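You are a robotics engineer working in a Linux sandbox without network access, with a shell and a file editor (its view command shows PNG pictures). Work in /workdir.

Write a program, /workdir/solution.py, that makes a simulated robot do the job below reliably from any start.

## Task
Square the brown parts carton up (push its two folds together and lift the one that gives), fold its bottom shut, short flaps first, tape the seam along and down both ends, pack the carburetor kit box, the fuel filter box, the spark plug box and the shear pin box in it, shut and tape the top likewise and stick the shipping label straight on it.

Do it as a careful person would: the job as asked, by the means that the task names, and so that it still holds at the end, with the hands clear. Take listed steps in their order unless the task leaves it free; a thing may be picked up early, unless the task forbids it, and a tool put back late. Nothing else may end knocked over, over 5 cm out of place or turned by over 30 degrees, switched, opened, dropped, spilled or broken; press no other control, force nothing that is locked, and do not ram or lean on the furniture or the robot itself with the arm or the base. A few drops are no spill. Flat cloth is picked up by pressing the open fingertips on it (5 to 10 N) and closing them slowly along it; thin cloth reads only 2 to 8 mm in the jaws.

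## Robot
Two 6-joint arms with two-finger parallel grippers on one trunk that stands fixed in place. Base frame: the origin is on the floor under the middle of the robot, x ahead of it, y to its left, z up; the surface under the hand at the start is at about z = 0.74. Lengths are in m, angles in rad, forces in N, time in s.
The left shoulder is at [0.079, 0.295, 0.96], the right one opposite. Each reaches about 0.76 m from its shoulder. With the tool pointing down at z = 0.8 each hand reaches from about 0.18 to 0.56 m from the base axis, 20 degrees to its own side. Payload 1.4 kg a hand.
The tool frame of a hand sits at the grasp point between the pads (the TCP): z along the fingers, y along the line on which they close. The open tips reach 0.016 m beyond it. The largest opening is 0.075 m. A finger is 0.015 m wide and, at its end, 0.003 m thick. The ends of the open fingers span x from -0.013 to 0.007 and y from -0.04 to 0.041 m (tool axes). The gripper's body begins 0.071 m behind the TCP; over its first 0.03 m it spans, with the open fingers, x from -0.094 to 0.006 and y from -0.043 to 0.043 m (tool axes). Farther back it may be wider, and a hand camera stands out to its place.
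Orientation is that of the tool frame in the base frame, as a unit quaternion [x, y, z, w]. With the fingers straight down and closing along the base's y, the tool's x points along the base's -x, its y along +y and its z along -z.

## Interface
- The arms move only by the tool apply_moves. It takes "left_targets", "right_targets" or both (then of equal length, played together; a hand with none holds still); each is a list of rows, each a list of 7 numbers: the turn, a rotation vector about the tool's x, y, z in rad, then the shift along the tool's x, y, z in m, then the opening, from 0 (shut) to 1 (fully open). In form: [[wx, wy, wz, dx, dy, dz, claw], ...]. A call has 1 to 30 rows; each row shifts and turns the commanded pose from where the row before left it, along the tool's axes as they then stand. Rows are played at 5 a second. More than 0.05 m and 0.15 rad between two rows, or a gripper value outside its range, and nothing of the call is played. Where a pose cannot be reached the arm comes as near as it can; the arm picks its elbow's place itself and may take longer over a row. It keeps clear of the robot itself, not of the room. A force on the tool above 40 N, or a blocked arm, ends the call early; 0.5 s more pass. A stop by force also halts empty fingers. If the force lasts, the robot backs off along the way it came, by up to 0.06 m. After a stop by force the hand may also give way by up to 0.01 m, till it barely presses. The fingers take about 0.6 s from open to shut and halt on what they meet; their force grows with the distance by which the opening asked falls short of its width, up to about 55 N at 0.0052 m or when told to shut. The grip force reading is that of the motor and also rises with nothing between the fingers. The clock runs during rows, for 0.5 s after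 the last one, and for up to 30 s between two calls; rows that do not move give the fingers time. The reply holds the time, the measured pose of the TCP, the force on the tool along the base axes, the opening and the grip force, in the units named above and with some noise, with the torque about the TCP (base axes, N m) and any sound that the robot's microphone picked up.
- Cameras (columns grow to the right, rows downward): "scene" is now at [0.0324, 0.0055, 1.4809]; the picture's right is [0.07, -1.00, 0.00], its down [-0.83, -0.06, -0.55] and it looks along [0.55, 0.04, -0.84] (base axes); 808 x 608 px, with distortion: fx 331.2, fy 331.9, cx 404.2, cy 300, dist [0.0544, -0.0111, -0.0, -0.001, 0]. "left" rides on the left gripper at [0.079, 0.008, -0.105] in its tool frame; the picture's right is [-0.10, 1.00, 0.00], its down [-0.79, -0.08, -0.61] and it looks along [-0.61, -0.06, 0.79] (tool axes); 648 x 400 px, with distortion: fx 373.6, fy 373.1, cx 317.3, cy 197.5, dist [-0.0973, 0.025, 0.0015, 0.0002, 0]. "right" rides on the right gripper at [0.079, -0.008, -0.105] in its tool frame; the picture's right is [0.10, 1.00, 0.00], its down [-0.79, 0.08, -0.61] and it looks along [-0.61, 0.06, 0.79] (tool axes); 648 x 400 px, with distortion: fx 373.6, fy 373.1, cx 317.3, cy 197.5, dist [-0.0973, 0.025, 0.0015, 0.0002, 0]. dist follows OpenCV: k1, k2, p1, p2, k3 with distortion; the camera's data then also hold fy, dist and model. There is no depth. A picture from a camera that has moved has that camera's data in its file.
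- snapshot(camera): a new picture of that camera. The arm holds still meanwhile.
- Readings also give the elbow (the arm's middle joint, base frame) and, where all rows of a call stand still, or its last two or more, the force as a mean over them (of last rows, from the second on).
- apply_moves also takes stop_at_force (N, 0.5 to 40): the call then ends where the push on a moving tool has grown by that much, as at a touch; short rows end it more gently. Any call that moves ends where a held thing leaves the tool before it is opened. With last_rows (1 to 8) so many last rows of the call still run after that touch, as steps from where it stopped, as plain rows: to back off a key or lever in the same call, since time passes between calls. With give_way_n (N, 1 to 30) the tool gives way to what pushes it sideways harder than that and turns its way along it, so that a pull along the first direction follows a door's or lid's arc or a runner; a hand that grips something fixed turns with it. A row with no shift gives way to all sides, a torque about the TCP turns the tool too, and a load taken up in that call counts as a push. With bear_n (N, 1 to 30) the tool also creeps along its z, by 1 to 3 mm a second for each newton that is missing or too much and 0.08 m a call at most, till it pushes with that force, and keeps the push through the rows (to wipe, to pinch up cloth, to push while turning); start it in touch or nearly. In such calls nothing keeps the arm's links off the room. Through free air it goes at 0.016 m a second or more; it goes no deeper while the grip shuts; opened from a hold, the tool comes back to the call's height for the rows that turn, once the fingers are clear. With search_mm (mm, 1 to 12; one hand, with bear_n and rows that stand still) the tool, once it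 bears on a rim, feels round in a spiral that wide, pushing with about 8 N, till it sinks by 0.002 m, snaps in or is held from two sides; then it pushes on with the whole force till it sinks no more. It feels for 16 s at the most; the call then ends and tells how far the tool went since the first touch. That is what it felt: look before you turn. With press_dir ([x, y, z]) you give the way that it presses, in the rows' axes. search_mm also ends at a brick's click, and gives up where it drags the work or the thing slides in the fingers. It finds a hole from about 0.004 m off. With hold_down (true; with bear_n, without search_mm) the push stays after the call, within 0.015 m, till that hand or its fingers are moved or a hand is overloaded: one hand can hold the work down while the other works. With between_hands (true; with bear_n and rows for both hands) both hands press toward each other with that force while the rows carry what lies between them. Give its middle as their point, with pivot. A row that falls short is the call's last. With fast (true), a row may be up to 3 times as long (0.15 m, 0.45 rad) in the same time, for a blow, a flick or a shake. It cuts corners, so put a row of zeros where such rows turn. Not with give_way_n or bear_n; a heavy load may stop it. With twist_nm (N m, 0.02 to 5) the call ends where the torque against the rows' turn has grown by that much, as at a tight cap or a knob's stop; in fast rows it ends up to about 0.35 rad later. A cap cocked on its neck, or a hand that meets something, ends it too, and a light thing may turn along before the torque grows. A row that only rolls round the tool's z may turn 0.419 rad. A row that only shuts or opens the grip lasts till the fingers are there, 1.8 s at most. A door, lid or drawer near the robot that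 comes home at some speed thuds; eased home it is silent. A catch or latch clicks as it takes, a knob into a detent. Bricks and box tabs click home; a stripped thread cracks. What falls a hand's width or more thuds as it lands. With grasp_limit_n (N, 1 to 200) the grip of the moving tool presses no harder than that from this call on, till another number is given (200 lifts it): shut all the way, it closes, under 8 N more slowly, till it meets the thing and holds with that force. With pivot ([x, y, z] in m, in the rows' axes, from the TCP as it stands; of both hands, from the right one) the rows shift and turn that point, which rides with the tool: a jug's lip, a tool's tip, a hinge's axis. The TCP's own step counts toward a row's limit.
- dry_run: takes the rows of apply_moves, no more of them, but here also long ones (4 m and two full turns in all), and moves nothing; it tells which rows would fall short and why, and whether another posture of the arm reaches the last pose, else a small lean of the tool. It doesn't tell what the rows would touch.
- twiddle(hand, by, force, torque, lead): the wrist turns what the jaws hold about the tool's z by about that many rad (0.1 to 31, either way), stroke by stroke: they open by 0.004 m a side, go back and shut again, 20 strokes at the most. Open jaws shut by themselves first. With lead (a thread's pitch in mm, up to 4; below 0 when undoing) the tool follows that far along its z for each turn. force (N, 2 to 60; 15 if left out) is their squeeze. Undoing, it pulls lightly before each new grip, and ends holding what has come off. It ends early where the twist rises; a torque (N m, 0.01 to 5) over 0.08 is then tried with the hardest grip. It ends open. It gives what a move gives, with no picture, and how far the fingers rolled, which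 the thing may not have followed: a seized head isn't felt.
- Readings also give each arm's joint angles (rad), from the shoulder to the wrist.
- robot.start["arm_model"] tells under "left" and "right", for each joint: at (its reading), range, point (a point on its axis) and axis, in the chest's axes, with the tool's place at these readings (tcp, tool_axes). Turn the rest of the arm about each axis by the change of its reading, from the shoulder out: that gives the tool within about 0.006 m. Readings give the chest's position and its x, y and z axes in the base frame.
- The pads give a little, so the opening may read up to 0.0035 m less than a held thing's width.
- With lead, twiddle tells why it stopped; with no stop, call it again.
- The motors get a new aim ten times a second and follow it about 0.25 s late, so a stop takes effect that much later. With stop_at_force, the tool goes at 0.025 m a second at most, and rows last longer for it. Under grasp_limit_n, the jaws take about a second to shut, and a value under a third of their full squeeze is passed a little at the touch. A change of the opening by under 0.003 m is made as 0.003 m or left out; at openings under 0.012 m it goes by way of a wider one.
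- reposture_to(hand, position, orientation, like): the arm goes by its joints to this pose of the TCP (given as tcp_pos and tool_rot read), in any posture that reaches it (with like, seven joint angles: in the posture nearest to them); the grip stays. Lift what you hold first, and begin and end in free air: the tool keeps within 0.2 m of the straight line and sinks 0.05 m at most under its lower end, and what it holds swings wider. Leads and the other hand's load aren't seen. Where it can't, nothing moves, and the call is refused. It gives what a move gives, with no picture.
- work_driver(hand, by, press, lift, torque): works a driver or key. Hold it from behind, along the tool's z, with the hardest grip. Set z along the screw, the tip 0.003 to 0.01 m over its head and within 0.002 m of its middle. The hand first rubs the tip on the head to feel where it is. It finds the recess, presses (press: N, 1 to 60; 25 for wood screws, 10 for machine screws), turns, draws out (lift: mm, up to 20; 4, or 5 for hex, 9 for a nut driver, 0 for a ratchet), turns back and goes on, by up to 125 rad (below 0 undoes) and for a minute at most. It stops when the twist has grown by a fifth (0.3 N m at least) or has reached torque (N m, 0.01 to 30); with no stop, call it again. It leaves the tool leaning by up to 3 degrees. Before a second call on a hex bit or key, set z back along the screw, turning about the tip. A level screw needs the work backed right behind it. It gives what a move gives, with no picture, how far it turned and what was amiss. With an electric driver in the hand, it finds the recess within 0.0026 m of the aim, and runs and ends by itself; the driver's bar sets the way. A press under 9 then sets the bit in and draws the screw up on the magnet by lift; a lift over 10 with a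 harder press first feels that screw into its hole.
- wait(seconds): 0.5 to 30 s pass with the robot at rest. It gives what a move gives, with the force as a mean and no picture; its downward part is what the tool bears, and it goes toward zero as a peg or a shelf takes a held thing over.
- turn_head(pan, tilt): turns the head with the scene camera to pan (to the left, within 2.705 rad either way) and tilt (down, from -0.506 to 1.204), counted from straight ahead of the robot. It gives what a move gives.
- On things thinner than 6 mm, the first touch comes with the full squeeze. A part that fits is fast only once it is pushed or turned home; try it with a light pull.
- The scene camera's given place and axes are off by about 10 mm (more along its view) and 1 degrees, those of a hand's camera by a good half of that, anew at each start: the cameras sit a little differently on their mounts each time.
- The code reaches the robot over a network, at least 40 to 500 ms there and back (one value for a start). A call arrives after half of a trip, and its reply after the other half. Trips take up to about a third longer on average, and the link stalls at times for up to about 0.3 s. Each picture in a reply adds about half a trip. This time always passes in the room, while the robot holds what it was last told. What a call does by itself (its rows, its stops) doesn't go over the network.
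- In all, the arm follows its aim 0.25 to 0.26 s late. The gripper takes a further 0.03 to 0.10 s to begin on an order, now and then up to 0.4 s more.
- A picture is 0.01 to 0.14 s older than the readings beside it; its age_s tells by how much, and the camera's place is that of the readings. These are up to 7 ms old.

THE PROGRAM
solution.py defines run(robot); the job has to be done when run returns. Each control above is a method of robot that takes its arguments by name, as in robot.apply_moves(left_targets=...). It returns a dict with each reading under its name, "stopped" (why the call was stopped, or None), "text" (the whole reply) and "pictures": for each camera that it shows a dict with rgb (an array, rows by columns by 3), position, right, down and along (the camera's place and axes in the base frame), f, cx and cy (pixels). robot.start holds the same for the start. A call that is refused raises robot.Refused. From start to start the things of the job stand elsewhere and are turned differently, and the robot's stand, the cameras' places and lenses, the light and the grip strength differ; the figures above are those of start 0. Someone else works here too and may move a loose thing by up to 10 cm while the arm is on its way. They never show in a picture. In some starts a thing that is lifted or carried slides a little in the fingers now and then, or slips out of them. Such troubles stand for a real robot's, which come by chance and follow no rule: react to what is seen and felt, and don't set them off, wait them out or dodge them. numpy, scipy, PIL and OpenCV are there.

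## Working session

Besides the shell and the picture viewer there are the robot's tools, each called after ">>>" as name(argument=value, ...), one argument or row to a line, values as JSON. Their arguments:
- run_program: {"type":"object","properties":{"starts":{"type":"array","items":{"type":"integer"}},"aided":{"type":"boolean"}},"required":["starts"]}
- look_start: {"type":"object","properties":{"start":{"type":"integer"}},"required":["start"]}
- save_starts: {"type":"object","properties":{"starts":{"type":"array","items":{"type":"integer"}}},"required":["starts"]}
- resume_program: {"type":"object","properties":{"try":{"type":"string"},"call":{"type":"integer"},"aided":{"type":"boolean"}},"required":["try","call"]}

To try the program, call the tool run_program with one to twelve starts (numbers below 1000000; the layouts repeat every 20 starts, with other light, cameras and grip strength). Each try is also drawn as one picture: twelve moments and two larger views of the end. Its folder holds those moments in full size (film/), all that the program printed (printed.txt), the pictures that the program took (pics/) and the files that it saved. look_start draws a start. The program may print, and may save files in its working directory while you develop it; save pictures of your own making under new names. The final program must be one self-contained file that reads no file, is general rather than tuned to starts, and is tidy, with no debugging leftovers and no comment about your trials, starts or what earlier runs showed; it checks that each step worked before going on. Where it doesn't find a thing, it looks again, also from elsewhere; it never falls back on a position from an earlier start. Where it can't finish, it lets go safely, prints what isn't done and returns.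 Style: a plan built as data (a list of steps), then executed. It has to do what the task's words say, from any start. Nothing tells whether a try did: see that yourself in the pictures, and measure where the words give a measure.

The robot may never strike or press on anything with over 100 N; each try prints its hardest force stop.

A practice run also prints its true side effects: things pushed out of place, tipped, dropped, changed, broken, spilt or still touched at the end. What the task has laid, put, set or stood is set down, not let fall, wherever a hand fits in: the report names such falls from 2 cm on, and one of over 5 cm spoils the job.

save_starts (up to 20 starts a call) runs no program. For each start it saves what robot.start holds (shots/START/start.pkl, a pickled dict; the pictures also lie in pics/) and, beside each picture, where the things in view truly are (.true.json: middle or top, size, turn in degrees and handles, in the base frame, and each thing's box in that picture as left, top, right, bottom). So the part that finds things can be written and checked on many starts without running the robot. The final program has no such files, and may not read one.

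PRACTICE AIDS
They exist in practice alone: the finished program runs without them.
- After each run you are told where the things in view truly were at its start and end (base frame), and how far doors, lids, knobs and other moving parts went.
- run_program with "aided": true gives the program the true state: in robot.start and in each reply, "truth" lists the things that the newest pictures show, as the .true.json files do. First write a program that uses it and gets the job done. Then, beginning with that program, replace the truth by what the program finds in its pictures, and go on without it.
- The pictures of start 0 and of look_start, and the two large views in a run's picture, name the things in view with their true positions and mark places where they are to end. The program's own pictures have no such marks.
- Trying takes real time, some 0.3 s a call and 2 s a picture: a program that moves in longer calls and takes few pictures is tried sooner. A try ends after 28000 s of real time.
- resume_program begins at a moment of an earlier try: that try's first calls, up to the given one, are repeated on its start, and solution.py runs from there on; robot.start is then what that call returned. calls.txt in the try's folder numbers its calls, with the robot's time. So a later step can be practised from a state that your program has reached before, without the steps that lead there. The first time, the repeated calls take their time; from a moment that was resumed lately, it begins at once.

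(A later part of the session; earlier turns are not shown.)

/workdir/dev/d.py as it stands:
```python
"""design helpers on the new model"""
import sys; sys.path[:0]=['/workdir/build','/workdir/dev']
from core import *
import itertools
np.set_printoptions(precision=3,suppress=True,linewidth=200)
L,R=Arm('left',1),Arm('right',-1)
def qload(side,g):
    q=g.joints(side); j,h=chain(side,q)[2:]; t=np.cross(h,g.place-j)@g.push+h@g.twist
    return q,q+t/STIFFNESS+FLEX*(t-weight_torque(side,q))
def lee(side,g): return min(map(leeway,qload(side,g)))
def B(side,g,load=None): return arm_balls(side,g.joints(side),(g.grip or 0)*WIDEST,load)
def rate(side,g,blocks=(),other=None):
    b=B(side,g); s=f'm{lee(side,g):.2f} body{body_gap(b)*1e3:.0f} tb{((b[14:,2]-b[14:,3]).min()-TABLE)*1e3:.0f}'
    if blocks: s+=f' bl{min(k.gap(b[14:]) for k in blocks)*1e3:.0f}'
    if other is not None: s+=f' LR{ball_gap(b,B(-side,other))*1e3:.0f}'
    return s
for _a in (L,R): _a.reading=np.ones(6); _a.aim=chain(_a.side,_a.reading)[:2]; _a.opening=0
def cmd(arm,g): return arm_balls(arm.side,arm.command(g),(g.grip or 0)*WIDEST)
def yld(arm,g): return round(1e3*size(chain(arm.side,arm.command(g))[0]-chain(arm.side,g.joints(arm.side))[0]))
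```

```bash
cd /workdir && cat src/60_job.py src/64_flaps.py src/90_plan.py dev/harness.py
```

```text
# ---------------------------------------------------------------------------------------------
# The scene
# ---------------------------------------------------------------------------------------------

PARK = {side: Goal(vec(.26, side * .5, 1.03), tool(side * 30, 25), 1) for side in (1, -1)}
SURVEY = [(.24, -.26, .92, 80, 65, 95), (.48, -.28, .97, 50, 15, -50), (.41, -.12, .94, 10, 60, -110),
          (.38, -.36, .94, 10, 70, -20), (.37, -.17, .92, 10, 70, 15), (.28, .10, .91, 15, 70, 55),
          (.42, -.04, .95, -35, 70, -60), (.49, -.01, 1.04, 85, 60, 85)]
LOOKOUTS = [(0, 1.), (-.5, 1.15), (.5, 1.15), (-.9, 1.15), (.9, 1.15)]      # the head's pan and tilt
UNSEEN = [upright(vec(.55, 0), 0, .6, 1.4, .09), upright(vec(.75, 0), 0, .3, 1.4, .4)]
POSES = {'working': (vec(.41, -.04, TABLE), -33), 'turning': (vec(.42, 0, TABLE), 0), 'labelling': (vec(.44, .04, TABLE), 10)}


class Job:
    """What is known about the things on the table."""

    def __init__(self, body):
        self.body = body
        self.flat, self.carton = FlatCarton(), None
        self.gun, self.label, self.boxes = Gun(), Label(), boxes()
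        self.gun_home = self.gun_spot = self.label_grip = self.leaflet = self.table = self.view = None
        self.poses = POSES          # the carton's places and bearings
        self.clutter = False        # the brown pixels of the leaflet, as the head sees it

    def blocks(self, *without):
        """Blocks that fill the things which a hand must keep clear of."""
        things = [self.carton or self.flat, self.gun, *(box for box in self.boxes if not box.packed)]
        blocks = [thing.block() for thing in things if thing.place is not None and thing not in without]
        if self.label.place is not None and self.label not in without:
            blocks += [self.label.feeder(), self.label.block()]
        return blocks + [self.leaflet or UNSEEN[1]]

    def travel(self, arm, goal, *without):
        self.body.travel(arm, goal, self.blocks(*without))

    def park(self, *arms):
        for arm in arms or self.body.arms:
            if size(arm.point() - PARK[arm.side].place) > .02:
                self.travel(arm, PARK[arm.side])
            self.body.reset_aim(arm)

    def find(self, *things):
        """Find things with the head's camera; if need be, to the sides and past a stretched arm."""
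        body, missing = self.body, list(things)
        for attempt, (pan, tilt) in enumerate(LOOKOUTS):
            if attempt:
                body.call('turn_head', pan=pan, tilt=tilt)
            if abs(pan) > .5:
                arm = body.left if pan > 0 else body.right
                self.travel(arm, Goal(vec(.56, arm.side * .27, 1.1), tool(0, 70)))
            view = self.view = body.look()
            if abs(pan) > .5:
                self.park(arm)
            for thing in list(missing):
                fit = thing.find(view, [self.gun.block()] if thing in self.boxes and self.gun.place is not None else [])
                note('find', thing.name, fit and (thing.place, float(thing.bearing), round(fit.quality * 100), round(fit.seen * 100)))  #DEV
                if fit:
                    missing.remove(thing)
            if not missing:
                break
        if attempt:
            body.call('turn_head', pan=0, tilt=1.)
        if missing:
            raise Trouble(f'the {missing[0].name} is not to be seen')

    def confirm(self, thing):
        """Look past the waiting hands whether a thing is still where it was just found."""
        view, before, now = self.body.look(), replace(thing), replace(thing)
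        self.view.robot = np.r_[self.view.robot, view.robot]    # so that both pictures lack the same parts
        seen = before.find(self.view) and now.find(view)
        note('confirm', thing.name, seen and now.middle - before.middle)  #DEV
        if seen and size(now.middle - before.middle) > .015:
            raise Trouble(f'the {thing.name} has been moved')

    def see_carton(self, flaps=None):
        """Find the standing carton, whose flaps should be at these angles."""
        carton = self.carton
        if flaps is not None:
            carton.flaps = np.array(flaps, float)
        self.view = self.body.look()
        fit = carton.find(self.view, [self.gun.block()] if not self.body.right.load else [], self.clutter)
        note('carton', carton.place[:2], float(carton.bearing), float(carton.shear), carton.flaps, round(fit.quality * 100), DEV.carton_error(carton))  #DEV
        if fit.quality < .85:
            raise Trouble('the carton does not stand as it should')
        return carton


def poses_beside(label, right):
    """The carton's poses, moved left as far as the gun and the right hand need to clear the label's feeder."""
    def shifted(name, room, turn=0):
        place, bearing = POSES[name]
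        poses = [(place + Y * shift, bearing + turn * shift) for shift in np.arange(0, .061, .01)]
        return max(poses, key=lambda pose: min(.03, room(*pose)))

    def gun_room(place, bearing):
        zones = upright(place, bearing, .24, .17, .1), upright(place + level(bearing) * .13, bearing, .1, .07, .1)
        return min(zone.floor_gap(label.feeder()) for zone in zones)

    def hand_room(height, pitch, place, bearing):
        hand = arm_balls(right.side, palm(right, at_height(place, height), bearing, pitch).joints(right.side), WIDEST)
        return min(label.feeder().gap(hand), label.block().gap(hand)) - .005

    return {'working': shifted('working', gun_room, 100), 'turning': shifted('turning', partial(hand_room, .8, -17)),
            'labelling': shifted('labelling', partial(hand_room, .82, 16))}


def survey(job):
    """Look round with all cameras, calibrate them and the arms, and find everything."""
    body, views = job.body, []
    for arm in body.arms:
        body.travel(arm, PARK[arm.side], UNSEEN)
    for pan, tilt in ((.4, .9), (-.4, .9), (0, .7), (0, 1.)):
        body.call('turn_head', pan=pan, tilt=tilt)
        views.append(body.look())
    for arm in body.arms:
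        for x, y, z, bearing, tilt, roll in SURVEY:
            flip = -arm.side
            body.travel(arm, Goal(vec(x, flip * y, z), tool(flip * bearing, tilt, flip * roll)), UNSEEN)
            body.wait(.5)
            views.append(body.look(arm))
        body.travel(arm, PARK[arm.side], UNSEEN)
    calibration = Calibration(views)
    body.calibrate(calibration.result())
    job.leaflet = find_leaflet(calibration.points[calibration.sure_marks()])
    job.find(job.gun, job.flat, job.label, *job.boxes)
    job.poses = poses_beside(job.label, body.right)
    view, flat = body.look(), job.flat.block()
    brown = (tinted(view, BROWN) > 0) & ~hidden(view, [flat.grown(.015)])
    job.table = find_table(view, [block.grown(.01) for block in job.blocks()[:-1]])
    note('table', job.table.middle - job.table.axes[:, 0] * .375, heading(job.table.axes[:, 0]))  #DEV
    job.clutter = binary_dilation(brown & hidden(view, [job.leaflet or UNSEEN[1]]))


# ---------------------------------------------------------------------------------------------
# Folding the flaps
# ---------------------------------------------------------------------------------------------

@dataclass
class Fold:
    """A fingertip that turns a flap about its crease."""
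    arm: Arm
    crease: np.ndarray
    inward: np.ndarray
    turns: dict             # the hand's bearing, tilt and roll at some angles of the flap
    grip: float
    radius: float = .055
    force: float = 4
    outward: float = 0
    at: np.ndarray = field(default_factory=TIP.copy)

    def ray(self, angle):
        return Z * cos(angle) + self.inward * sin(angle)

    def felt(self):
        """The fingertip's angle about the crease, and its distance from it."""
        offset = self.arm.point(self.at) - self.crease
        return nearest(atan(offset @ self.inward, offset[2]), 60), math.hypot(offset @ self.inward, offset[2])

    def goal(self, angle, push=NOTHING):
        return Goal(self.crease + self.radius * self.ray(angle), tool_along(angle, self.turns), self.grip, push, self.at)

    def beside(self, inward, up, angle):
        return Goal(self.crease + self.inward * inward + Z * up, tool_along(angle, self.turns), self.grip, at=self.at)


def turn_flaps(body, folds, goal, steady=None, wiggle=NOTHING, enough=180, lead=14, most=10, tries=16):
    """Turn flaps in step, each with no more force than it needs, and tell if they got to their goals.

    With one flap alone, the other hand stays at the goal `steady` and takes up the level force.
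    Beyond the angle `enough`, a flap that meets something counts as there.
    """
    goal, before, trim = np.full(len(folds), goal, float), None, NOTHING
    for _ in range(tries):
        angles, radii = np.array([fold.felt() for fold in folds]).T
        note('felt', angles, radii, [(fold.force, round(fold.outward * 10)) for fold in folds], trim)  #DEV
        stuck = np.zeros(len(folds), bool) if before is None else (
            (angles - before[0] < .3 * (before[1] - before[0])) & (before[1] - before[0] > 5))
        goal = np.where(stuck & (angles > enough), angles, goal)
        if (angles > goal - 3).all():
            return True
        stuck &= angles < enough
        targets = np.minimum(np.minimum(angles, angles.min() + lead) + lead, goal + 2)
        sways = (1, -.7, 0) if stuck.any() and angles.max() > 50 else (0,)
        goals = {}
        for k, fold in enumerate(folds):
            fold.force = min(most, fold.force + stuck[k])
            fold.outward = float(np.clip(fold.outward + 100 * (fold.radius - radii[k]), -2.5, 2.5))
            between = (angles[k] + targets[k]) / 2
            push = fold.force * fold.ray(between + 90) + fold.outward * fold.ray(between)
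            goals[fold.arm] = [fold.goal(targets[k], push + wiggle * sway * fold.arm.side) for sway in sways]
        if steady:
            other = body.other(fold.arm)
            trim = (trim + 120 * at_height(steady.place - other.point(steady.at), 0)).clip(-4, 4)
            goals[other] = [replace(steady, push=steady.push + trim - at_height(push, 0))]
        before = angles, targets
        body.move(goals, step=.012)
    return False


def short_folds(body, carton):
    bearing = carton.bearing
    return (Fold(body.left, carton.point(-.109, 0, -.008), carton.along,
                 {-45: (bearing, 42, 0), 0: (bearing, 24, 0), 25: (bearing, 25, 0), 60: (bearing, 35, 0),
                  100: (bearing, 42, 0), 145: (bearing, 30, 0)}, 1),
            Fold(body.right, carton.point(.109, 0, -.008), -carton.along,
                 {-45: (bearing + 110, 52, 30), 0: (bearing + 122, 52, 30), 45: (bearing + 122, 48, 35),
                  90: (bearing + 142, 41, 24), 145: (bearing + 130, 28, 6)}, 0))


def spread_long_flaps(job):
    """Bend the long flaps a little outward; leaning in, they stand in the way of the short ones."""
    body, carton = job.body, job.see_carton()
    folds = [Fold(arm, carton.point(-.02, arm.side * .077, -.004), arm.side * carton.across, {0: turn}, 0, .06, 3)
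             for arm, turn in zip(body.arms, ((-94, 25, -42), (carton.bearing + 110, 25, 110)))]
    ways = {fold.arm: [fold.beside(-.03, .11, 0), fold.beside(-.035, .055, 0), fold.goal(-12)] for fold in folds}
    approach(job, ways)
    turn_flaps(body, folds, 25, lead=10, most=6, tries=6)
    body.wait(2)
    body.look()  #DEV
    body.move({arm: way[::-1] for arm, way in ways.items()}, step=.02)
    job.park()


def fold_short_flaps(job, bends):
    """Bend the near and the far flap well past shut, so that they spring back to about level."""
    body, carton = job.body, keep_in_place(job) if job.carton.quarters else job.see_carton()
    if carton.flaps[2:].max() > 35:
        return
    folds = short_folds(body, carton)
    edges = [(fold, Carton.FLAP * sin(angle), Carton.FLAP * cos(angle) - .02, angle)
             for fold, angle in zip(folds, np.minimum(carton.flaps, 0))]
    for fold, inward, _, _ in edges:
        job.travel(fold.arm, fold.beside(inward - .04, .11, -45))
    body.move({fold.arm: [fold.beside(inward - .035, up, angle)] for fold, inward, up, angle in edges})
    body.look()  #DEV
    body.move({fold.arm: [replace(fold.beside(inward - .005, up, angle), push=2 * fold.inward)]
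               for fold, inward, up, angle in edges}, step=.012)
    if not turn_flaps(body, folds, 45, most=7, tries=9):
        body.move({fold.arm: [fold.beside(-.03, .055, 0), fold.beside(-.04, .11, -45)] for fold in folds}, step=.02)
        job.park()
        spread_long_flaps(job)
        raise Trouble('the short flaps catch on the long ones')
    body.look()  #DEV
    for fold in folds:
        fold.force = 5
    turn_flaps(body, folds, bends, wiggle=carton.across * 3, enough=min(bends) - 12)
    body.wait(5)
    body.look()  #DEV
    body.move({fold.arm: [fold.beside(.045, .01, 90), fold.beside(.035, .05, 60), fold.beside(.015, .11, 60)]
               for fold in folds}, step=.02)
    job.park()
    job.see_carton([90, 90, *carton.flaps[2:]])


def long_folds(body, carton):
    along = -.07 if carton.quarters else -.02
    return (Fold(body.left, carton.point(along, .079, -.004), -carton.across,
                 {0: (-94, 52, -7), 90: (-94, 44, -42)}, 0, .058, 6, 1),
            Fold(body.right, carton.point(along, -.079, -.004), carton.across,
                 {angle: (carton.bearing + 90, tilt, 90) for angle, tilt in ((0, 55), (45, 46), (90, 40))}, 0, .054, 5))


def way_in(fold, flap):
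    """A fingertip's way to the outside of a long flap that stands at this angle."""
    splay = min(flap, 0)
    return [fold.beside(.07 * sin(splay) - .035, .12, 0), fold.beside(.05 * sin(splay) - .03, .047, 0), fold.goal(splay)]


def approach(job, ways):
    """Bring the hands in together along {arm: [over, near, there]}."""
    for arm, way in ways.items():
        job.travel(arm, way[0])
    for k, step in ((1, .03), (2, .012)):
        job.body.move({arm: [way[k]] for arm, way in ways.items()}, step=step)


def steadying(carton, left):
    """The left hand's way in to where it steadies the carton while the right long flap is folded.

    It backs up the empty carton from the side. On the packed one it holds down the near flap, which
    the boxes keep from being bent far enough to lie level by itself.
    """
    if carton.quarters:
        hold = Goal(carton.point(-.075, .03, -.006), tool(carton.bearing, 20), 0)
        return [hold.shifted(Z * .12), hold.shifted(Z * .02), replace(hold, push=-7 * Z)]
    return [left.beside(-.035, .12, 0), left.beside(-.025, .032, 0), left.beside(0, .032, 0)]


def fold_long_flaps(job):
    """Press the long flaps shut, one after the other, until they are creased."""
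    body, carton = job.body, job.see_carton()
    folds = left, right = long_folds(body, carton)
    over, near, steady = way = steadying(carton, left)
    approach(job, {left.arm: way, right.arm: way_in(right, carton.flaps[3])})
    if not turn_flaps(body, [right], 35, steady, most=9, tries=9):
        raise Trouble('the long flap catches on the short ones')
    turn_flaps(body, [right], 87, steady)
    body.look()  #DEV
    body.move({left.arm: [near], right.arm: [right.goal(90, -8 * Z)]}, step=.012)
    pin, way = Goal(right.arm.point(), tool(carton.bearing + 90, 25, 90), 0, -9 * Z), way_in(left, carton.flaps[2])
    body.go(left.arm, *([over, *way[:2]] if carton.quarters else way[1:2]))
    body.move({left.arm: way[2:], right.arm: [pin]}, step=.012)
    body.look()  #DEV
    turn_flaps(body, [left], 87, pin)
    body.move({left.arm: [left.goal(90, -8 * Z)], right.arm: [pin]}, step=.012)
    body.wait(10)
    body.look()  #DEV
    body.move({fold.arm: [fold.goal(60), fold.goal(30), fold.beside(.01, .11, 30)] for fold in folds}, step=.02)
    job.park()
    if job.see_carton([90, 90, 53, 53]).flaps[2:].min() < 30:
        raise Trouble('a long flap is not creased')


# ---------------------------------------------------------------------------------------------
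# The plan
# ---------------------------------------------------------------------------------------------

@dataclass
class Step:
    """After trouble in a step, the job is taken up again `back` steps earlier."""
    what: str
    do: callable
    arguments: tuple = ()
    back: int = 0


def shutting(end, *bends):
    return [Step(f'fold the short {end} flaps', fold_short_flaps, (bends,)),
            Step(f'fold the long {end} flaps', fold_long_flaps, back=1)]


def taping(end):
    return [Step(f'take the tape gun for the {end}', take_gun), Step(f'tape the {end}', tape, back=1),
            Step(f'lay the gun down and check the {end} tape', put_gun, back=2)]


PLAN = [
    Step('look round', survey),
    Step('move the boxes out of the way', clear_work_area),
    Step('raise a flap of the flat carton', raise_flap),
    Step('take the carton by that flap', pinch_flap, back=1),
    Step('square the carton', unfold, back=2),
    Step('stand it bottom up', stand_up, back=3),
    *shutting('bottom', 140, 140),
    Step('turn the tape gun round', turn_gun),
    *taping('bottom'),
    Step('bring the carton to the middle', shift_carton, ('turning',)),
    Step('tip it on its end', quarter_turn, (1,)),
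    Step('tip it upright', quarter_turn, (2,)),
    Step('bring it back for packing', shift_carton, ('working',)),
    Step('spread the near top flap', spread_near_flap),
    *[Step(f'pack the {box.name}', pack, (number,)) for number, box in enumerate(boxes())],
    *shutting('top', 128, 138),
    *taping('top'),
    Step('put the tape gun back', return_gun),
    Step('turn the carton for the label', shift_carton, ('labelling',)),
    Step('take the label', take_label),
    Step('lay the label on the carton', lay_label, back=1),
    Step('press the label on', press_label),
]
ATTEMPTS = 4


def withdraw(job, arm):
    """Stop pushing and lift a hand off the work."""
    if arm.load and arm.opening < .01:
        arm.load = arm.put_back = None
    here = arm.here()
    lifted = [arm.ease(here.shifted(Z * rise), .1) for rise in (.03, .08)]
    job.body.go(arm, here, *[goal for goal in lifted if leeway(goal.joints(arm.side)) > 0], step=.02)
    job.body.reset_aim(arm)


def set_aside(job, arm):
    if arm.put_back:
        arm.put_back()
    job.park(arm)


def let_go(job):
    """Set down what the hands hold and take them out of the way; tells whether that worked."""
    for _ in range(ATTEMPTS):
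        troubles = []
        for action in (withdraw, set_aside):
            for arm in sorted(job.body.arms, key=lambda arm: bool(arm.put_back)):
                try:
                    action(job, arm)
                except Trouble as trouble:
                    troubles.append(trouble)
                    print(f'While letting go: {trouble}.')
        if not troubles:
            return True
    return False


def carry_out(job, number, troubles):
    """Do a step; returns the number of the next one, or None if the job cannot go on."""
    step = PLAN[number]
    try:
        step.do(job, *step.arguments)
        return number + 1
    except Trouble as trouble:
        print(f'Trying to {step.what}: {trouble}.')
        DEV.trouble(trouble)  #DEV
    troubles[number] += 1
    if let_go(job) and troubles[number] < ATTEMPTS:
        return number - step.back
    print('Not done:', '; '.join(step.what for step in PLAN[number:]) + '.')
    return None


def run(robot):
    job, troubles, number = Job(Body(robot)), Counter(), 0
    while number is not None and number < len(PLAN):
        number = carry_out(job, number, troubles)
    if number is not None:
        print('The carton is packed, taped and labelled.')
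"""dev runner: logs every call, saves views with truth, checkpoints before each step"""
import sys,os,pickle,time,traceback,glob,shutil
import numpy as np, cv2
np.set_printoptions(precision=3,suppress=True,linewidth=200)
sys.path.insert(0,'/workdir/build')
import core as C
I=lambda v:','.join(str(int(round(x))) for x in v)
class S: n=0; truth={}; fresh={}; f=None; job=None; step=''; raw=[]; t=0
def log(*a): print(*a,file=S.f,flush=True)
def fmt(x):
    if isinstance(x,(tuple,list)): return '('+' '.join(map(fmt,x))+')'
    if isinstance(x,np.ndarray): return '['+(I(x.ravel()*1e3) if abs(x).max()<1.3 else ','.join(f'{v:.1f}' for v in x.ravel()))+']'
    if isinstance(x,float): return f'{x*1e3:.0f}m' if abs(x)<1 else f'{x:.1f}'
    return str(x)
def note(*a): log('    '+' '.join(map(fmt,a)))
def cstr(T):
    out=[]
    for n,t in T.items():
        if n=='carton':
            c=np.array(t['centre'])
            if 'carton back wall' in T: c=(c+T['carton back wall']['centre'])/2
            out.append(f"C[{I(c*1e3)}]y{t['yaw']:.0f}t{t['tilt']}")
        elif 'now' in t and abs(t['now'])>1.5 and 'back wall' not in n and 'right wall' not in n: out.append(f"{''.join(w[0] for w in n.split()[1:])}{t['now']:.0f}")
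    return ' '.join(sorted(out))
def take(r):
    if r.get('truth') is not None:
        S.fresh={t['name'].replace('brown parts ',''):t for t in r['truth']}; S.truth.update(S.fresh)
    S.t=r.get('t',S.t)
def true_carton(c,T=None):
    T=T or S.truth; f=np.array(T['carton']['centre']); m=(f+T['carton back wall']['centre'])/2
    c.place=C.at_height(m,.74)
    if c.quarters!=1: c.bearing=float(C.nearest(T['carton']['yaw'],-25,180))
    c.shear=T['carton left wall']['now']-90
    names=['right bottom','left bottom','front bottom','back bottom'] if c.quarters==0 else ['left top','right top','front top','back top']
    c.flaps=np.array([T[f'carton {n} flap']['now'] for n in names],float)
    return c
S.true_carton=true_carton
def carton_error(c):
    try: t=true_carton(C.replace(c)); return 'err',(c.place-t.place)[:2],round(c.bearing-t.bearing),'true',I(t.flaps)
    except Exception: return '?'
S.carton_error=carton_error
def gun_pose(arm,hold):
    t=S.fresh.get('red tape gun')
    if not t: return None
    h=np.array(t['handles'][0]); d=np.array(t['centre'])-h; G=arm.turn()@hold.turn.T
    w=C.unit(G[:,2]-C.unit(d)*(G[:,2]@C.unit(d))); Gt=C.frame(w,d)@C.frame(C.Z,C.vec(.0937,.0177,0)).T
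    return h+Gt@C.Gun.ROLLER,G
def gun_error(arm,hold):
    p=gun_pose(arm,hold); return p and (p[0]-arm.point(hold.own(C.Gun.ROLLER)))@p[1]
def true_roller(run):
    p=gun_pose(run.body.right,C.TAPING_GRIP); c=true_carton(C.replace(run.carton))
    return p and (p[0]-c.point(0,0,0))@C.spin(C.Z,c.bearing)
S.gun_error,S.true_roller=gun_error,true_roller
def box_error(b):
    t=S.truth[b.name]; return (b.place-t['centre'])[:2],round(C.nearest(b.bearing-t['yaw'],0,180))
def box_in_hand(a,b):
    t=S.truth[b.name]; return (np.array(t['centre'])-a.point())@a.turn(),'tilt',t.get('tilt'),'z',t['centre'][2],'' if b.name in S.fresh else 'stale'
def packed(job):
    c=true_carton(C.replace(job.carton)); out=[]
    for b in job.boxes:
        t=S.truth[b.name]
        if b.packed: out.append(f"{b.name[:2]} {I((np.array(t['centre'])-c.place)@C.spin(C.Z,c.bearing)*1e3-C.Z*(7.4+500*b.measures[2]))} y{C.nearest(t['yaw']-c.bearing,0,180):.0f} t{t.get('tilt')}"+('' if b.name in S.fresh else '?'))
    return '; '.join(out)
S.box_error,S.box_in_hand,S.packed=box_error,box_in_hand,packed
def label(job):
    t=S.truth['shipping label']; c=true_carton(C.replace(job.carton))
    return 'true',(np.array(t['centre'])-c.point(0,0,0))@C.spin(C.Z,c.bearing),round(C.nearest(t['yaw']+90-c.bearing,0,180)),t.get('tilt'),'' if 'shipping label' in S.fresh else 'stale'
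S.label=label
def auto(robot):
    """the checkpoint that a resumed run starts from"""
    r=robot.start; start=os.getcwd().rsplit('_',1)[1]; best=None
    if 't' in r and r['t']<.01: return None
    for f in glob.glob(f'/workdir/runs/*_{start}/marks.txt'):
        for l in open(f):
            ck,*v=l.split(); v=np.array(v,float); d=abs(v[0]-r['t'])*.002+np.abs(v[1:]-np.r_[r['left_tcp_pos'],r['right_tcp_pos']]).sum()
            if best is None or d<=best[0]: best=d,os.path.dirname(f)+'/'+ck
    return best[1]
def gaps(body,a):
    j=S.job; b=a.balls(); out=[]
    if j is None or any(x.place is None for x in (j.label,j.gun,*j.boxes)): return
    things={'leaflet':j.leaflet}
    if 'label' not in S.step or 'turn' in S.step: things.update(feeder=j.label.feeder(),label=j.label.block())
    if 'gun' not in S.step and 'tape' not in S.step: things['gun']=j.gun.block()
    if 'box' not in S.step: things.update({x.name[:4]:x.block() for x in j.boxes if not x.packed})
    g={n:x.gap(b) for n,x in things.items() if x is not None}
    g['body']=C.body_gap(C.arm_balls(a.side,C.solve_joints(a.side,*a.aim),a.opening))+.004; g['LR']=C.ball_gap(b,body.other(a).balls())
    out=[f'{n}{v*1e3:.0f}' for n,v in g.items() if v<.008]
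    if out: log('    GAP',a.name[0],*out)
def patch():
    call,look=C.Body.call,C.Body.look
    def mycall(s,name,**kw):
        S.n+=1; r=call(s,name,**kw); take(r)
        if name=='snapshot': return r
        arms=[a for a in s.arms if a.name+'_targets' in kw]
        std=('t:','left_','right_','chest','head pan','left joints allow','right joints allow','stops so far','stopped in')
        extra=' / '.join(l for l in r['text'].split('\n') if not l.startswith(std))
        def aim(a):
            p,R=a.aim
            for row in kw[a.name+'_targets']: p,R=p+R@row[3:6],R@C.from_rotvec(row[:3])
            return p,R
        old={a:a.aim for a in arms}
        for a in arms: a.aim=aim(a)
        log(f'#{S.n}',*([name] if not arms else []),*[f"{a.name[0].upper()} {I(a.point()*1e3)} e{I((np.array(r[a.name+'_tcp_pos'])-a.aim[0])*1e3)} o{a.opening*1e3:.0f}" for a in arms],(r['stopped'] or '')[:90],extra[:160],'|',cstr(S.fresh))
        for a in arms: gaps(s,a)
        for a in arms: a.aim=old[a]
        return r
    def mylook(s,arm=None,*a,**k):
        v=look(s,arm,*a,**k); name=arm.name if arm else 'scene'; log(f'#{S.n} look {name} |',cstr(S.fresh))
        v.n=S.n; d=dict(v.__dict__); d['rgb']=cv2.imencode('.png',v.rgb)[1]
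        pickle.dump(dict(view=d,truth=dict(S.fresh),all=dict(S.truth),step=S.step,errors=s.errors),open(f'v{S.n:03d}_{name}.pkl','wb'))
        return v
    C.Body.call,C.Body.look,C.note=mycall,mylook,note; C.DEV=S
def load_view(f):
    d=pickle.load(open(f,'rb')); v=C.View.__new__(C.View); v.__dict__.update(d['view']); v.rgb=cv2.imdecode(v.rgb,1); v.truth=d['truth']; v.all=d['all']; v.step=d['step']; v.errors=d['errors']; return v
def trouble(e):
    log('TROUBLE',S.k,repr(e)[:230]); log('  @',' < '.join(f'{f.name}:{f.lineno}' for f in traceback.extract_tb(e.__traceback__)[::-1][:5]))
    try: S.job.body.look()
    except Exception: pass
    if S.strict: raise RuntimeError('stop at trouble')
S.trouble=trouble
def run(robot,resume=None,stop=None,plan=None,after=None,strict=False,first=None):
    """resume: checkpoint file; stop: index of the first step that is not run"""
    C.print=lambda *a:log('  print:',' '.join(a)[:120])
    S.f=open('log.txt','a'); patch(); take(robot.start); k=0; S.strict=strict
    if plan: C.PLAN=plan
    shutil.copy('/workdir/build/core.py','core_used.py')
    resume=resume or auto(robot)
    if resume:
        job,k,S.n,T=pickle.load(open(resume,'rb')); S.truth={**T,**S.truth}; job.body.robot=robot
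        for n,x in vars(C.Job(job.body)).items(): vars(job).setdefault(n,x)
        for a in job.body.arms:
            for n,x in vars(C.Arm(a.name,a.side)).items(): vars(a).setdefault(n,x)
            if isinstance(a.load,np.ndarray): a.load=C.TAPING_GRIP.load()
        old=[a.point() for a in job.body.arms]
        if 'left_tcp_pos' in robot.start:
            for a in job.body.arms: a.read(robot.start)
        log('resumed',resume,S.n,[I((a.point()-p)*1e3) for a,p in zip(job.body.arms,old)],'|',cstr(S.fresh))
    else: job=C.Job(C.Body(robot))
    if first is not None: k=first
    S.job=job; t0=time.time(); end='done'; troubles=C.Counter(); fresh=True
    while True:
        if not fresh: r=job.body.call('wait',seconds=.5); print(f'ck{k:02d}_{S.n}.pkl',r['t'],*r['left_tcp_pos'],*r['right_tcp_pos'],file=open('marks.txt','a'))
        fresh=False; job.view=None; job.body.robot=None; pickle.dump((job,k,S.n,S.truth),open(f'ck{k:02d}_{S.n}.pkl','wb')); job.body.robot=robot
        if k==len(C.PLAN) or (stop is not None and k>=stop): break
        S.k=k; S.step=C.PLAN[k].what; log(f'== {k} {S.step} (call {S.n}, t {S.t:.0f})')
        try: k=C.carry_out(job,k,troubles)
        except Exception as e:
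            end=f'FAIL {k} {e!r}'; log(end); log('  @',' < '.join(f'{f.name}:{f.lineno}' for f in traceback.extract_tb(e.__traceback__)[::-1][:5])); break
        if k is None: end=f'FAIL {S.k}'; break
    try:
        if after and end=='done': after(job)
    except Exception as e: end=f'FAIL after: {e!r}'; log(end); log('  @',' < '.join(f'{f.name}:{f.lineno}' for f in traceback.extract_tb(e.__traceback__)[::-1][:5]))
    try: job.body.look(); job.body.call('turn_head',pan=2.6,tilt=-.5)
    except Exception: pass
    log('END',end,f't {S.t:.0f} real {time.time()-t0:.0f}')
```

```bash
cd /workdir && grep -l leant runs/*/*.txt | head -40; ls runs/086_start7 | head -50; grep -h leant runs/08[1-8]*/log.txt | cut -c1-260 | head -30
```

```text
runs/009_start8/log.txt
runs/067_start8/log.txt
runs/079_start2/log.txt
runs/079_start5/log.txt
runs/081_start13/log.txt
runs/081_start17/log.txt
runs/081_start18/log.txt
runs/081_start8/log.txt
runs/086_start7/log.txt
calls.txt
ck00_0.pkl
ck01_63.pkl
ck02_110.pkl
ck03_151.pkl
ck04_157.pkl
ck05_173.pkl
ck06_184.pkl
ck06_243.pkl
ck07_210.pkl
ck07_245.pkl
ck08_281.pkl
ck09_294.pkl
ck09_384.pkl
ck10_319.pkl
ck10_393.pkl
ck11_446.pkl
ck12_454.pkl
ck13_471.pkl
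ck14_491.pkl
ck15_511.pkl
ck16_528.pkl
ck17_549.pkl
ck18_580.pkl
ck18_601.pkl
ck18_622.pkl
ck18_643.pkl
core_used.py
film
film.png
log.txt
marks.txt
pics
printed.txt
solution.py
v004_scene.pkl
v006_scene.pkl
v008_scene.pkl
v010_scene.pkl
v013_left.pkl
v016_left.pkl
v019_left.pkl
v022_left.pkl
v025_left.pkl
v028_left.pkl
v031_left.pkl
v034_left.pkl
v038_right.pkl
v041_right.pkl
v044_right.pkl
#269 L 460,-34,947 e3,0,-3 o75  the left forearm leant on something, up to 5 N | C[411,-9,869]y146t90 bbf90 fbf90 ftf2 lbf90 lw87 rbf90
#270 L 460,-33,924 e18,-21,50 o75  the left forearm leant on something, up to 8 N | C[411,-9,869]y146t90 bbf90 fbf90 ftf2 lbf90 lw87 rbf90
#308 L 436,-4,927 e24,-26,53 o75 R 291,112,1108 e-3,4,9 o22  the left forearm leant on something, up to 6 N | bbf90 fbf90 ftf2 lbf90 lw87 rbf90
#309 L 442,-4,926 e11,-21,48 o75 R 219,136,1071 e-3,-5,-25 o22  the left forearm leant on something, up to 7 N / heard: snap | bbf90 fbf90 ftf2 lbf90 lw87 rbf90
#235 L 451,-47,947 e4,6,-4 o74  the left forearm leant on something, up to 6 N | bbf90 fbf90 ftf2 lbf90 lw87 rbf90
#236 L 452,-43,924 e20,-14,52 o74  the left forearm leant on something, up to 9 N | bbf90 fbf90 ftf2 lbf90 lw87 rbf90
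#237 L 449,-47,924 e17,-17,52 o74 R 244,99,1083 e5,-4,15 o22  the left forearm leant on something, up to 8 N | bbf90 fbf90 lbf90 lw87 rbf90
#321 L 476,-56,943 e6,6,-7 o75  the left forearm leant on something, up to 6 N | bbf90 btf2 fbf90 lbf90 lw88 rbf90
#322 L 480,-59,926 e22,-18,57 o75  the left forearm leant on something, up to 7 N | bbf90 btf2 fbf90 lbf90 lw88 rbf90
#767 L 468,-43,852 e24,-18,52 o75 R 278,150,999 e10,-16,2 o22  the left upper arm leant on something, up to 5 N | C[430,-16,795]y-42t90 btf90 fbf90 ftf90 ltf90 rbf90 rtf90
#768 L 469,-43,852 e25,-18,51 o75 R 278,151,998 e11,-19,-6 o22  the left upper arm leant on something, up to 4 N | C[430,-16,795]y-42t90 btf90 fbf90 ftf90 ltf90 rbf90 rtf90
#769 L 469,-43,852 e25,-18,51 o75 R 277,154,995 e12,-21,-13 o22  the left upper arm leant on something, up to 6 N | C[430,-16,795]y-42t90 btf90 fbf90 ftf90 ltf90 rbf90 rtf90
#770 L 470,-42,852 e25,-17,52 o75 R 278,157,994 e13,-23,-14 o22  the left upper arm leant on something, up to 7 N / heard: rip | C[430,-16,795]y-42t90 btf90 fbf90 ftf90 ltf90 rbf90 rtf90
#771 L 470,-42,852 e25,-17,52 o75 R 276,163,993 e13,-23,-16 o22  the left upper arm leant on something, up to 5 N | C[430,-16,795]y-42t90 btf90 fbf90 ftf90 ltf90 rbf90 rtf90
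#772 L 470,-42,852 e25,-17,52 o75 R 273,168,992 e13,-23,-17 o22  the left upper arm leant on something, up to 5 N | C[430,-16,795]y-42t90 btf90 fbf90 ftf90 ltf90 rbf90 rtf90
#773 L 470,-42,852 e25,-17,52 o75 R 270,171,991 e14,-24,-18 o22  the left upper arm leant on something, up to 6 N | C[430,-16,795]y-42t90 btf90 fbf90 ftf90 ltf90 rbf90 rtf90
#779 L 471,-38,920 e1,3,-11 o75  the left upper arm leant on something, up to 6 N | C[430,-16,795]y-42t90 btf90 fbf90 ftf90 ltf90 rbf90 rtf90
#833 L 465,-45,852 e22,-21,51 o75 R 278,151,999 e9,-10,6 o22  the left upper arm leant on something, up to 4 N / heard: rip | C[430,-17,795]y-42t90 btf90 fbf90 ftf90 ltf90 rbf90 rtf90
#835 L 466,-44,852 e22,-21,52 o75 R 276,156,996 e11,-14,-8 o22  the left upper arm leant on something, up to 5 N | C[430,-17,795]y-42t90 btf90 fbf90 ftf90 ltf90 rbf90 rtf90
#836 L 466,-44,852 e22,-21,52 o75 R 275,159,994 e11,-15,-14 o22  the left upper arm leant on something, up to 5 N | C[430,-17,795]y-42t90 btf90 fbf90 ftf90 ltf90 rbf90 rtf90
#837 L 466,-44,852 e22,-21,52 o75 R 275,162,992 e12,-17,-15 o22  the left upper arm leant on something, up to 7 N | C[430,-17,795]y-42t90 btf90 fbf90 ftf90 ltf90 rbf90 rtf90
#838 L 466,-44,852 e22,-21,52 o75 R 271,167,990 e12,-16,-16 o22  the left upper arm leant on something, up to 6 N | C[430,-17,795]y-42t90 btf90 fbf90 ftf90 ltf90 rbf90 rtf90
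#839 L 466,-44,852 e22,-20,52 o75 R 268,170,991 e13,-17,-17 o22  the left upper arm leant on something, up to 5 N | C[430,-17,795]y-42t90 btf90 fbf90 ftf90 ltf90 rbf90 rtf90
#840 L 467,-42,852 e23,-19,52 o75 R 269,170,991 e16,-21,-17 o22  the left upper arm leant on something, up to 6 N | C[430,-17,795]y-42t90 btf90 fbf90 ftf90 ltf90 rbf90 rtf90
#846 L 467,-40,921 e0,2,-10 o75  the left upper arm leant on something, up to 7 N | C[430,-17,795]y-42t90 btf90 fbf90 ftf90 ltf90 rbf90 rtf90
#904 L 466,-47,853 e20,-22,52 o75 R 275,156,995 e10,-16,-15 o22  the left upper arm leant on something, up to 5 N | C[430,-19,795]y-42t90 btf90 fbf90 ftf90 ltf90 rbf90 rtf90
#905 L 466,-47,853 e20,-22,52 o75 R 274,159,994 e12,-18,-15 o22  the left upper arm leant on something, up to 7 N | C[430,-19,795]y-42t90 btf90 fbf90 ftf90 ltf90 rbf90 rtf90
#906 L 466,-47,853 e20,-22,52 o75 R 272,164,992 e13,-18,-17 o22  the left upper arm leant on something, up to 4 N | C[430,-19,795]y-42t90 btf90 fbf90 ftf90 ltf90 rbf90 rtf90
#907 L 466,-47,853 e20,-22,52 o75 R 269,169,991 e12,-17,-17 o22  the left upper arm leant on something, up to 6 N | C[430,-19,795]y-42t90 btf90 fbf90 ftf90 ltf90 rbf90 rtf90
#908 L 467,-46,853 e21,-21,52 o75 R 268,169,991 e15,-19,-18 o22  the left upper arm leant on something, up to 5 N | C[430,-19,795]y-42t90 btf90 fbf90 ftf90 ltf90 rbf90 rtf90
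```

```bash
cd /workdir && cat dev/lg dev/st dev/near.py dev/views.py; cat /tmp/br.py
```

```text
#!/usr/bin/env python3
"""lg RUN[_startS] [from-step] [to-step] [width] : compact log; state only when it changes"""
import sys,glob,re
run=sys.argv[1]; a=int(sys.argv[2]) if len(sys.argv)>2 else 0; b=int(sys.argv[3]) if len(sys.argv)>3 else 99; W=int(sys.argv[4]) if len(sys.argv)>4 else 170
for d in sorted(glob.glob(f'/workdir/runs/{run}' if '_' in run else f'/workdir/runs/{run}_*'),key=lambda s:int(s.rsplit('start')[1])):
    print('###',d.split('/')[-1]); k=0; last={}; out=[]
    for l in open(d+'/log.txt'):
        l=l.rstrip()
        if l.startswith('== '): k=int(l.split()[1])
        st=''
        if '|' in l and not l.startswith('    '):
            l,_,c=l.rpartition('|'); cur={re.match(r'[A-Za-z]+',t).group():t for t in c.split()}
            if 'C' in cur and len(cur)>=len(last)-2-9*(k<5 or len(cur)>3): st=' '.join([t for n,t in cur.items() if last.get(n)!=t]+[n+'0' for n in last if n not in cur]); last=cur
        if not(a<=k<=b) and not l.startswith(('END','FAIL','  @','TROUBLE')): continue
        l=' '.join(l.split(' ')) if l.startswith('    ') else ' '.join(l.split())
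        m=re.search(r'L \S+ \S+ o\d+ (?=R)',l)
        if m:
            if m.group()==globals().get('pl'): l=l.replace(pl,'')
            pl=m.group()
        if l.startswith('    ') and out: out[-1]+=' >'+l.strip(); continue
        if re.match(r'#\d+ (wait|turn_head)$',l) and not st: continue
        out.append(l+(' | '+st if st else ''))
    print('\n'.join(x[:W] for x in out))
#!/usr/bin/env python3
"""st RUN [width]: per start, troubles and end"""
import sys,glob,re
W=int(sys.argv[2]) if len(sys.argv)>2 else 150
for r in sys.argv[1].split(','):
  for d in sorted(glob.glob(f'/workdir/runs/{r}_*'),key=lambda s:int(s.rsplit('start')[1])):
    out=[]; n='0'
    for l in open(d+'/log.txt'):
        m=re.match(r'#(\d+)',l); n=m.group(1) if m else n
        if l.startswith('TROUBLE'): out.append(f"#{n} "+l[8:].strip().replace("Trouble(","").replace('a move ended early ','')[:W])
        elif l.startswith('  @') and out: out[-1]+=' @'+'<'.join(x for x in l[4:].strip().split(' < ') if not x.startswith(('play','move:','go:','carry_out')))[:60]
        elif l.startswith(('END','FAIL')): out.append(l.strip()[:W])
        elif 'While letting' in l: out.append(l.strip()[7:W])
    print(d.split('/')[-1],'\n    '.join(out))
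"""per tape run: near end statistics"""
import sys,glob,re,numpy as np
for run in sys.argv[1:]:
  for d in sorted(glob.glob(f'/workdir/runs/{run}_start*'),key=lambda s:int(s.rsplit('start')[1])):
    T=open(d+'/log.txt').read()
    for m in re.finditer(r'== (\d+) tape the (\w+).*?(?=\n==|\nEND)',T,re.S):
        s=m.group(); parts=s.split('look scene')
        if len(parts)<5: print(d[-11:],m.group(2),'short',re.findall(r"Trouble\('(.{0,50})",s)[:1]); continue
        seam,near=parts[2],parts[3]
        C=np.array([[int(x) for x in c.split(',')] for c in re.findall(r'C\[([-\d,]+)\]',near)]); y=[int(x) for x in re.findall(r'\]y(-?\d+)t',near)]
        R=lambda t:np.array([[int(x) for x in c.split(',')] for c in re.findall(r'roller \[[-\d,]+\] \[([-\d,]+)\]',t)])
        a,b=R(seam),R(near)
        if not len(b) or not len(C): print(d[-11:],'no truth'); continue
        ev=''.join((('r'*h.count('rip')+'S'*h.count('snap')) or '.') for h in re.findall(r'#\d+ L.* R (.*)\|',near))
        print(d[-11:],m.group(2)[:3],'y',a[0,1],a[-3,1],a[-1,1],b[0,1],b[-4,1],'rise',C[:,2].max()-C[0,2],'slide',C[-1,:2]-C[0,:2],y[-1]-y[0],'deep',b[:-1,2].min(),ev,'TROUBLE' if 'TROUBLE' in s else '')
#!/usr/bin/env python3
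"""views.py cols scale crop|- files(v*.pkl)... -> pics/a.png"""
import sys,os; sys.path[:0]=['/workdir/dev']
import harness as H, cv2, numpy as np
def sheet(ims,cols,f='/workdir/pics/a.png'):
    h=max(i.shape[0] for i in ims); w=max(i.shape[1] for i in ims); cols=min(cols,len(ims)); W=np.zeros((h*-(-len(ims)//cols),w*cols,3),np.uint8)
    for k,i in enumerate(ims): W[k//cols*h:k//cols*h+i.shape[0],k%cols*w:k%cols*w+i.shape[1]]=i
    cv2.imwrite(f,W[...,::-1])
def tag(im,t): im=np.ascontiguousarray(im); cv2.rectangle(im,(0,0),(8*len(t),13),(0,0,0),-1); cv2.putText(im,t,(1,10),0,.38,(255,255,0)); return im
if __name__=='__main__':
    cols,sc,crop=int(sys.argv[1]),float(sys.argv[2]),sys.argv[3]; ims=[]
    for f in sys.argv[4:]:
        v=H.load_view(f); im=v.rgb
        if v.side==0 and crop!='-': x0,y0,x1,y1=map(int,crop.split(',')); im=im[y0:y1,x0:x1]; k=sc
        elif crop!='-': x0,y0,x1,y1=map(int,crop.split(',')); k=sc*(x1-x0)/im.shape[1]
        else: k=sc
        ims.append(tag(cv2.resize(im,None,fx=k,fy=k,interpolation=cv2.INTER_AREA if k<1 else cv2.INTER_CUBIC),f.split('/')[-2].replace('start','s')+' '+os.path.basename(f)[1:-4]))
    sheet(ims,cols)
from d import *
import itertools
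def gaps(c,goal):
    class J: body=B; carton=c
    run=Taping(J); R.load=TAPING_GRIP.load(); R.opening=.022; out=[]
    for p in ((-.095,.013,48,0,6),(-run.WALL,-.018,48,7),(-run.WALL,-.053,48,7),(-run.WALL,-.053,24,5)):
        g=run.goal(*p); lg=replace(goal,push=goal.push-c.along*p[3]*.7)
        Rs=[arm_balls(-1,q,.022,R.load) for q in (g.joints(-1),R.command(g))]
        out.append(min(ball_gap(l,r) for l in (B(1,lg),cmd(L,lg)) for r in (Rs[0],Rs[1][np.r_[:len(hand_balls(0)),-21:0]])))
    return round(1e3*min(out))
for q in (0,2):
    c=Carton(vec(.41,-.04,TABLE),-33,np.full(4,90.),q)
    print('old',gaps(c,Goal(c.point(.06,0,0),tool(-95,57),1,-9*Z)))
    for al in (.075,.06,.045,.03):
        out=[]
        for ac,b,t,r in itertools.product((.022,.04),(-135,-115,-95,-75),(30,),(0,-30,30,-60,60)):
            goal=Goal(c.point(al,ac,0),tool(b,t,r),.5,-9*Z)
            lee=L.comfort(replace(goal,push=goal.push-5*c.along))
            if lee>.1: out.append((gaps(c,goal),ac,b,r,round(lee,2)))
        print(q,al,sorted(out)[::-1][:4])
```

```bash
cd /workdir && grep -B6 -A12 leant runs/086_start7/log.txt | cut -c1-200 | head -90; grep -h "leant" runs/079_start2/log.txt runs/081_start1[378]/log.txt | cut -c1-130
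```

```text
    roller [-46,2,16] [-42,4,14] [-4,0]
#353 R 313,35,1116 e7,1,31 o22  heard: rip | C[415,-47,869]y149t90 bbf90 fbf90 lbf90 rbf90
    roller [-71,0,16] [-68,2,14] [-5,0]
#354 R 265,63,1100 e6,-2,24 o22  heard: rip, rip | C[415,-47,869]y149t90 bbf90 fbf90 lbf90 rbf90
    roller [-91,-2,15] [-87,1,14] [-3,0]
#355 look scene | C[415,-47,869]y149t90 bbf90 fbf90 lbf90 lw87 rbf90
#356 L 467,-40,968 e3,6,14 o0  the left forearm leant on something, up to 8 N / heard: rip | C[415,-47,869]y149t90 bbf90 fbf90 lbf90 lw87 rbf90
#357 L 463,-32,924 e12,-6,40 o0  the left forearm leant on something, up to 8 N | C[415,-47,869]y149t90 bbf90 fbf90 lbf90 lw87 rbf90
#358 L 463,-33,924 e12,-6,40 o0 R 242,78,1084 e3,-2,11 o22  the left forearm leant on something, up to 7 N / heard: rip | C[415,-47,869]y149t90 bbf90 fbf90 lbf90 lw87 rbf90
    roller [-94,-4,15] [-91,5,13] [0,0]
#359 L 463,-33,924 e12,-6,40 o0 R 242,80,1083 e5,-5,8 o22   | C[415,-47,869]y149t90 bbf90 fbf90 lbf90 lw87 rbf90
    roller [-95,-4,13] [-91,4,13] [2,0]
#360 L 463,-33,924 e12,-6,40 o0 R 239,85,1082 e4,-4,7 o22   | C[415,-47,869]y149t90 bbf90 fbf90 lbf90 lw87 rbf90
    roller [-99,-2,13] [-96,5,13] [4,0]
#361 L 463,-33,924 e12,-6,40 o0 R 234,89,1081 e3,-5,1 o22   | C[415,-47,869]y149t90 bbf90 fbf90 lbf90 lw87 rbf90
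    roller [-104,0,13] [-100,8,13] [4,0]
#362 L 462,-33,924 e12,-6,40 o0 R 232,91,1082 e3,-5,-7 o22   | C[415,-47,869]y149t90 bbf90 fbf90 lbf90 lw87 rbf90
    roller [-108,-1,13] [-104,10,13] [5,0]
#363 L 462,-33,924 e12,-7,40 o0 R 223,97,1077 e-1,-3,-16 o22   | C[415,-47,869]y149t90 bbf90 fbf90 lbf90 lw87 rbf90
    roller [-124,0,3] [-121,10,3] [5,0]
#364 L 462,-33,924 e12,-7,40 o0 R 220,103,1056 e-2,0,-29 o22   | C[415,-47,869]y149t90 bbf90 fbf90 lbf90 lw87 rbf90
#312 L 459,-70,921 e46,-225,-43 o75  the left forearm leant on something, up to 6 N | C[412,-33,869]y145t90 bbf90 fbf90 lbf90 lw87
#313 L 470,-57,921 e9,8,-28 o75  the left forearm leant on something, up to 9 N | C[412,-33,869]y145t90 bbf90 fbf90 lbf90 lw87 rbf
#314 L 462,-67,926 e18,-24,56 o75 R 249,96,1088 e-19,14,14 o22  the left forearm leant on something, up to 7 N | C[412,-33,869]y14
#269 L 460,-34,947 e3,0,-3 o75  the left forearm leant on something, up to 5 N | C[411,-9,869]y146t90 bbf90 fbf90 ftf2 lbf90 lw87 
#270 L 460,-33,924 e18,-21,50 o75  the left forearm leant on something, up to 8 N | C[411,-9,869]y146t90 bbf90 fbf90 ftf2 lbf90 lw
#308 L 436,-4,927 e24,-26,53 o75 R 291,112,1108 e-3,4,9 o22  the left forearm leant on something, up to 6 N | bbf90 fbf90 ftf2 lbf
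#309 L 442,-4,926 e11,-21,48 o75 R 219,136,1071 e-3,-5,-25 o22  the left forearm leant on something, up to 7 N / heard: snap | bbf
#235 L 451,-47,947 e4,6,-4 o74  the left forearm leant on something, up to 6 N | bbf90 fbf90 ftf2 lbf90 lw87 rbf90
#236 L 452,-43,924 e20,-14,52 o74  the left forearm leant on something, up to 9 N | bbf90 fbf90 ftf2 lbf90 lw87 rbf90
#237 L 449,-47,924 e17,-17,52 o74 R 244,99,1083 e5,-4,15 o22  the left forearm leant on something, up to 8 N | bbf90 fbf90 lbf90 l
```

```bash
cd /workdir && cat dev/d.py; sed -n 1,60p src/50_things.py | head -5; grep -n "class Gun" -A48 src/50_things.py; grep -n "GAP" runs/086_start7/log.txt | head -20; ls runs/086_start7/v35*
```

```text
"""design helpers on the new model"""
import sys; sys.path[:0]=['/workdir/build','/workdir/dev']
from core import *
import itertools
np.set_printoptions(precision=3,suppress=True,linewidth=200)
L,R=Arm('left',1),Arm('right',-1)
def qload(side,g):
    q=g.joints(side); j,h=chain(side,q)[2:]; t=np.cross(h,g.place-j)@g.push+h@g.twist
    return q,q+t/STIFFNESS+FLEX*(t-weight_torque(side,q))
def lee(side,g): return min(map(leeway,qload(side,g)))
def B(side,g,load=None): return arm_balls(side,g.joints(side),(g.grip or 0)*WIDEST,load)
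def rate(side,g,blocks=(),other=None):
    b=B(side,g); s=f'm{lee(side,g):.2f} body{body_gap(b)*1e3:.0f} tb{((b[14:,2]-b[14:,3]).min()-TABLE)*1e3:.0f}'
    if blocks: s+=f' bl{min(k.gap(b[14:]) for k in blocks)*1e3:.0f}'
    if other is not None: s+=f' LR{ball_gap(b,B(-side,other))*1e3:.0f}'
    return s
for _a in (L,R): _a.reading=np.ones(6); _a.aim=chain(_a.side,_a.reading)[:2]; _a.opening=0
def cmd(arm,g): return arm_balls(arm.side,arm.command(g),(g.grip or 0)*WIDEST)
def yld(arm,g): return round(1e3*size(chain(arm.side,arm.command(g))[0]-chain(arm.side,g.joints(arm.side))[0]))
# ---------------------------------------------------------------------------------------------
# The things, and how to find them
# ---------------------------------------------------------------------------------------------

# Colours after balancing on the grey table: least and greatest hue, and the saturation at an edge.
201:class Gun:
202-    """The tape gun. Its own axes: x from the handle's middle to the roller, z up as it lies."""
203-    place: np.ndarray = None
204-    bearing: float = 0.
205-    name = 'tape gun'
206-    HEIGHT = TABLE + .029
207-    ROLL = vec(.1244, .024, 0)
208-    ROLLER = vec(.231, -.032, 0)
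209-    BALANCE, WEIGHT = vec(.11, .01, 0), 4.5
210-    SOLIDS = (Block(NOTHING, np.eye(3), vec(.06, .011, .015)).corners(),
211-              ROLL + [level(angle) * .054 + Z * z for angle in range(0, 360, 20) for z in (-.025, .025)])
212-
213-    def point(self, own):
214-        return self.place + spin(Z, self.bearing) @ own
215-
216-    @property
217-    def middle(self):
218-        return self.point(self.ROLL)
219-
220-    def block(self):
221-        return upright(self.point(vec(.093, .017, 0)), self.bearing, .307, .125, .06)
222-
223-    def find(self, view, blocks=()):
224-        def shape(values):
225-            return [at_height(values, self.HEIGHT) + (solid - self.ROLL) @ spin(Z, values[2]).T for solid in self.SOLIDS]
226-
227-        fit = search(view, tinted(view, GUN_COLOURS), shape, self.HEIGHT, range(0, 360, 4),
228-                     hidden(view, blocks), thickest, .7)
229-        if fit:
230-            self.bearing = nearest(fit.values[2], -50)
231-            self.place = at_height(fit.values, self.HEIGHT) - spin(Z, self.bearing) @ self.ROLL
232-        return fit
233-
234-
235-@dataclass(eq=False)
236-class Label:
237-    """The label, lying level. The bearing points away from the end that overhangs its feeder."""
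238-    place: np.ndarray = None
239-    bearing: float = 0.
240-    height: float = TABLE + .075
241-    name = 'shipping label'
242-    LENGTH, WIDTH = .114, .076
243-
244-    def block(self, values=None):
245-        x, y, bearing = (*self.place[:2], self.bearing) if values is None else values
246-        return upright((x, y), bearing, self.LENGTH, self.WIDTH, 0, self.height)
247-
248-    def shape(self, values):
249-        return [self.block(values).corners()]
runs/086_start7/v355_scene.pkl
```

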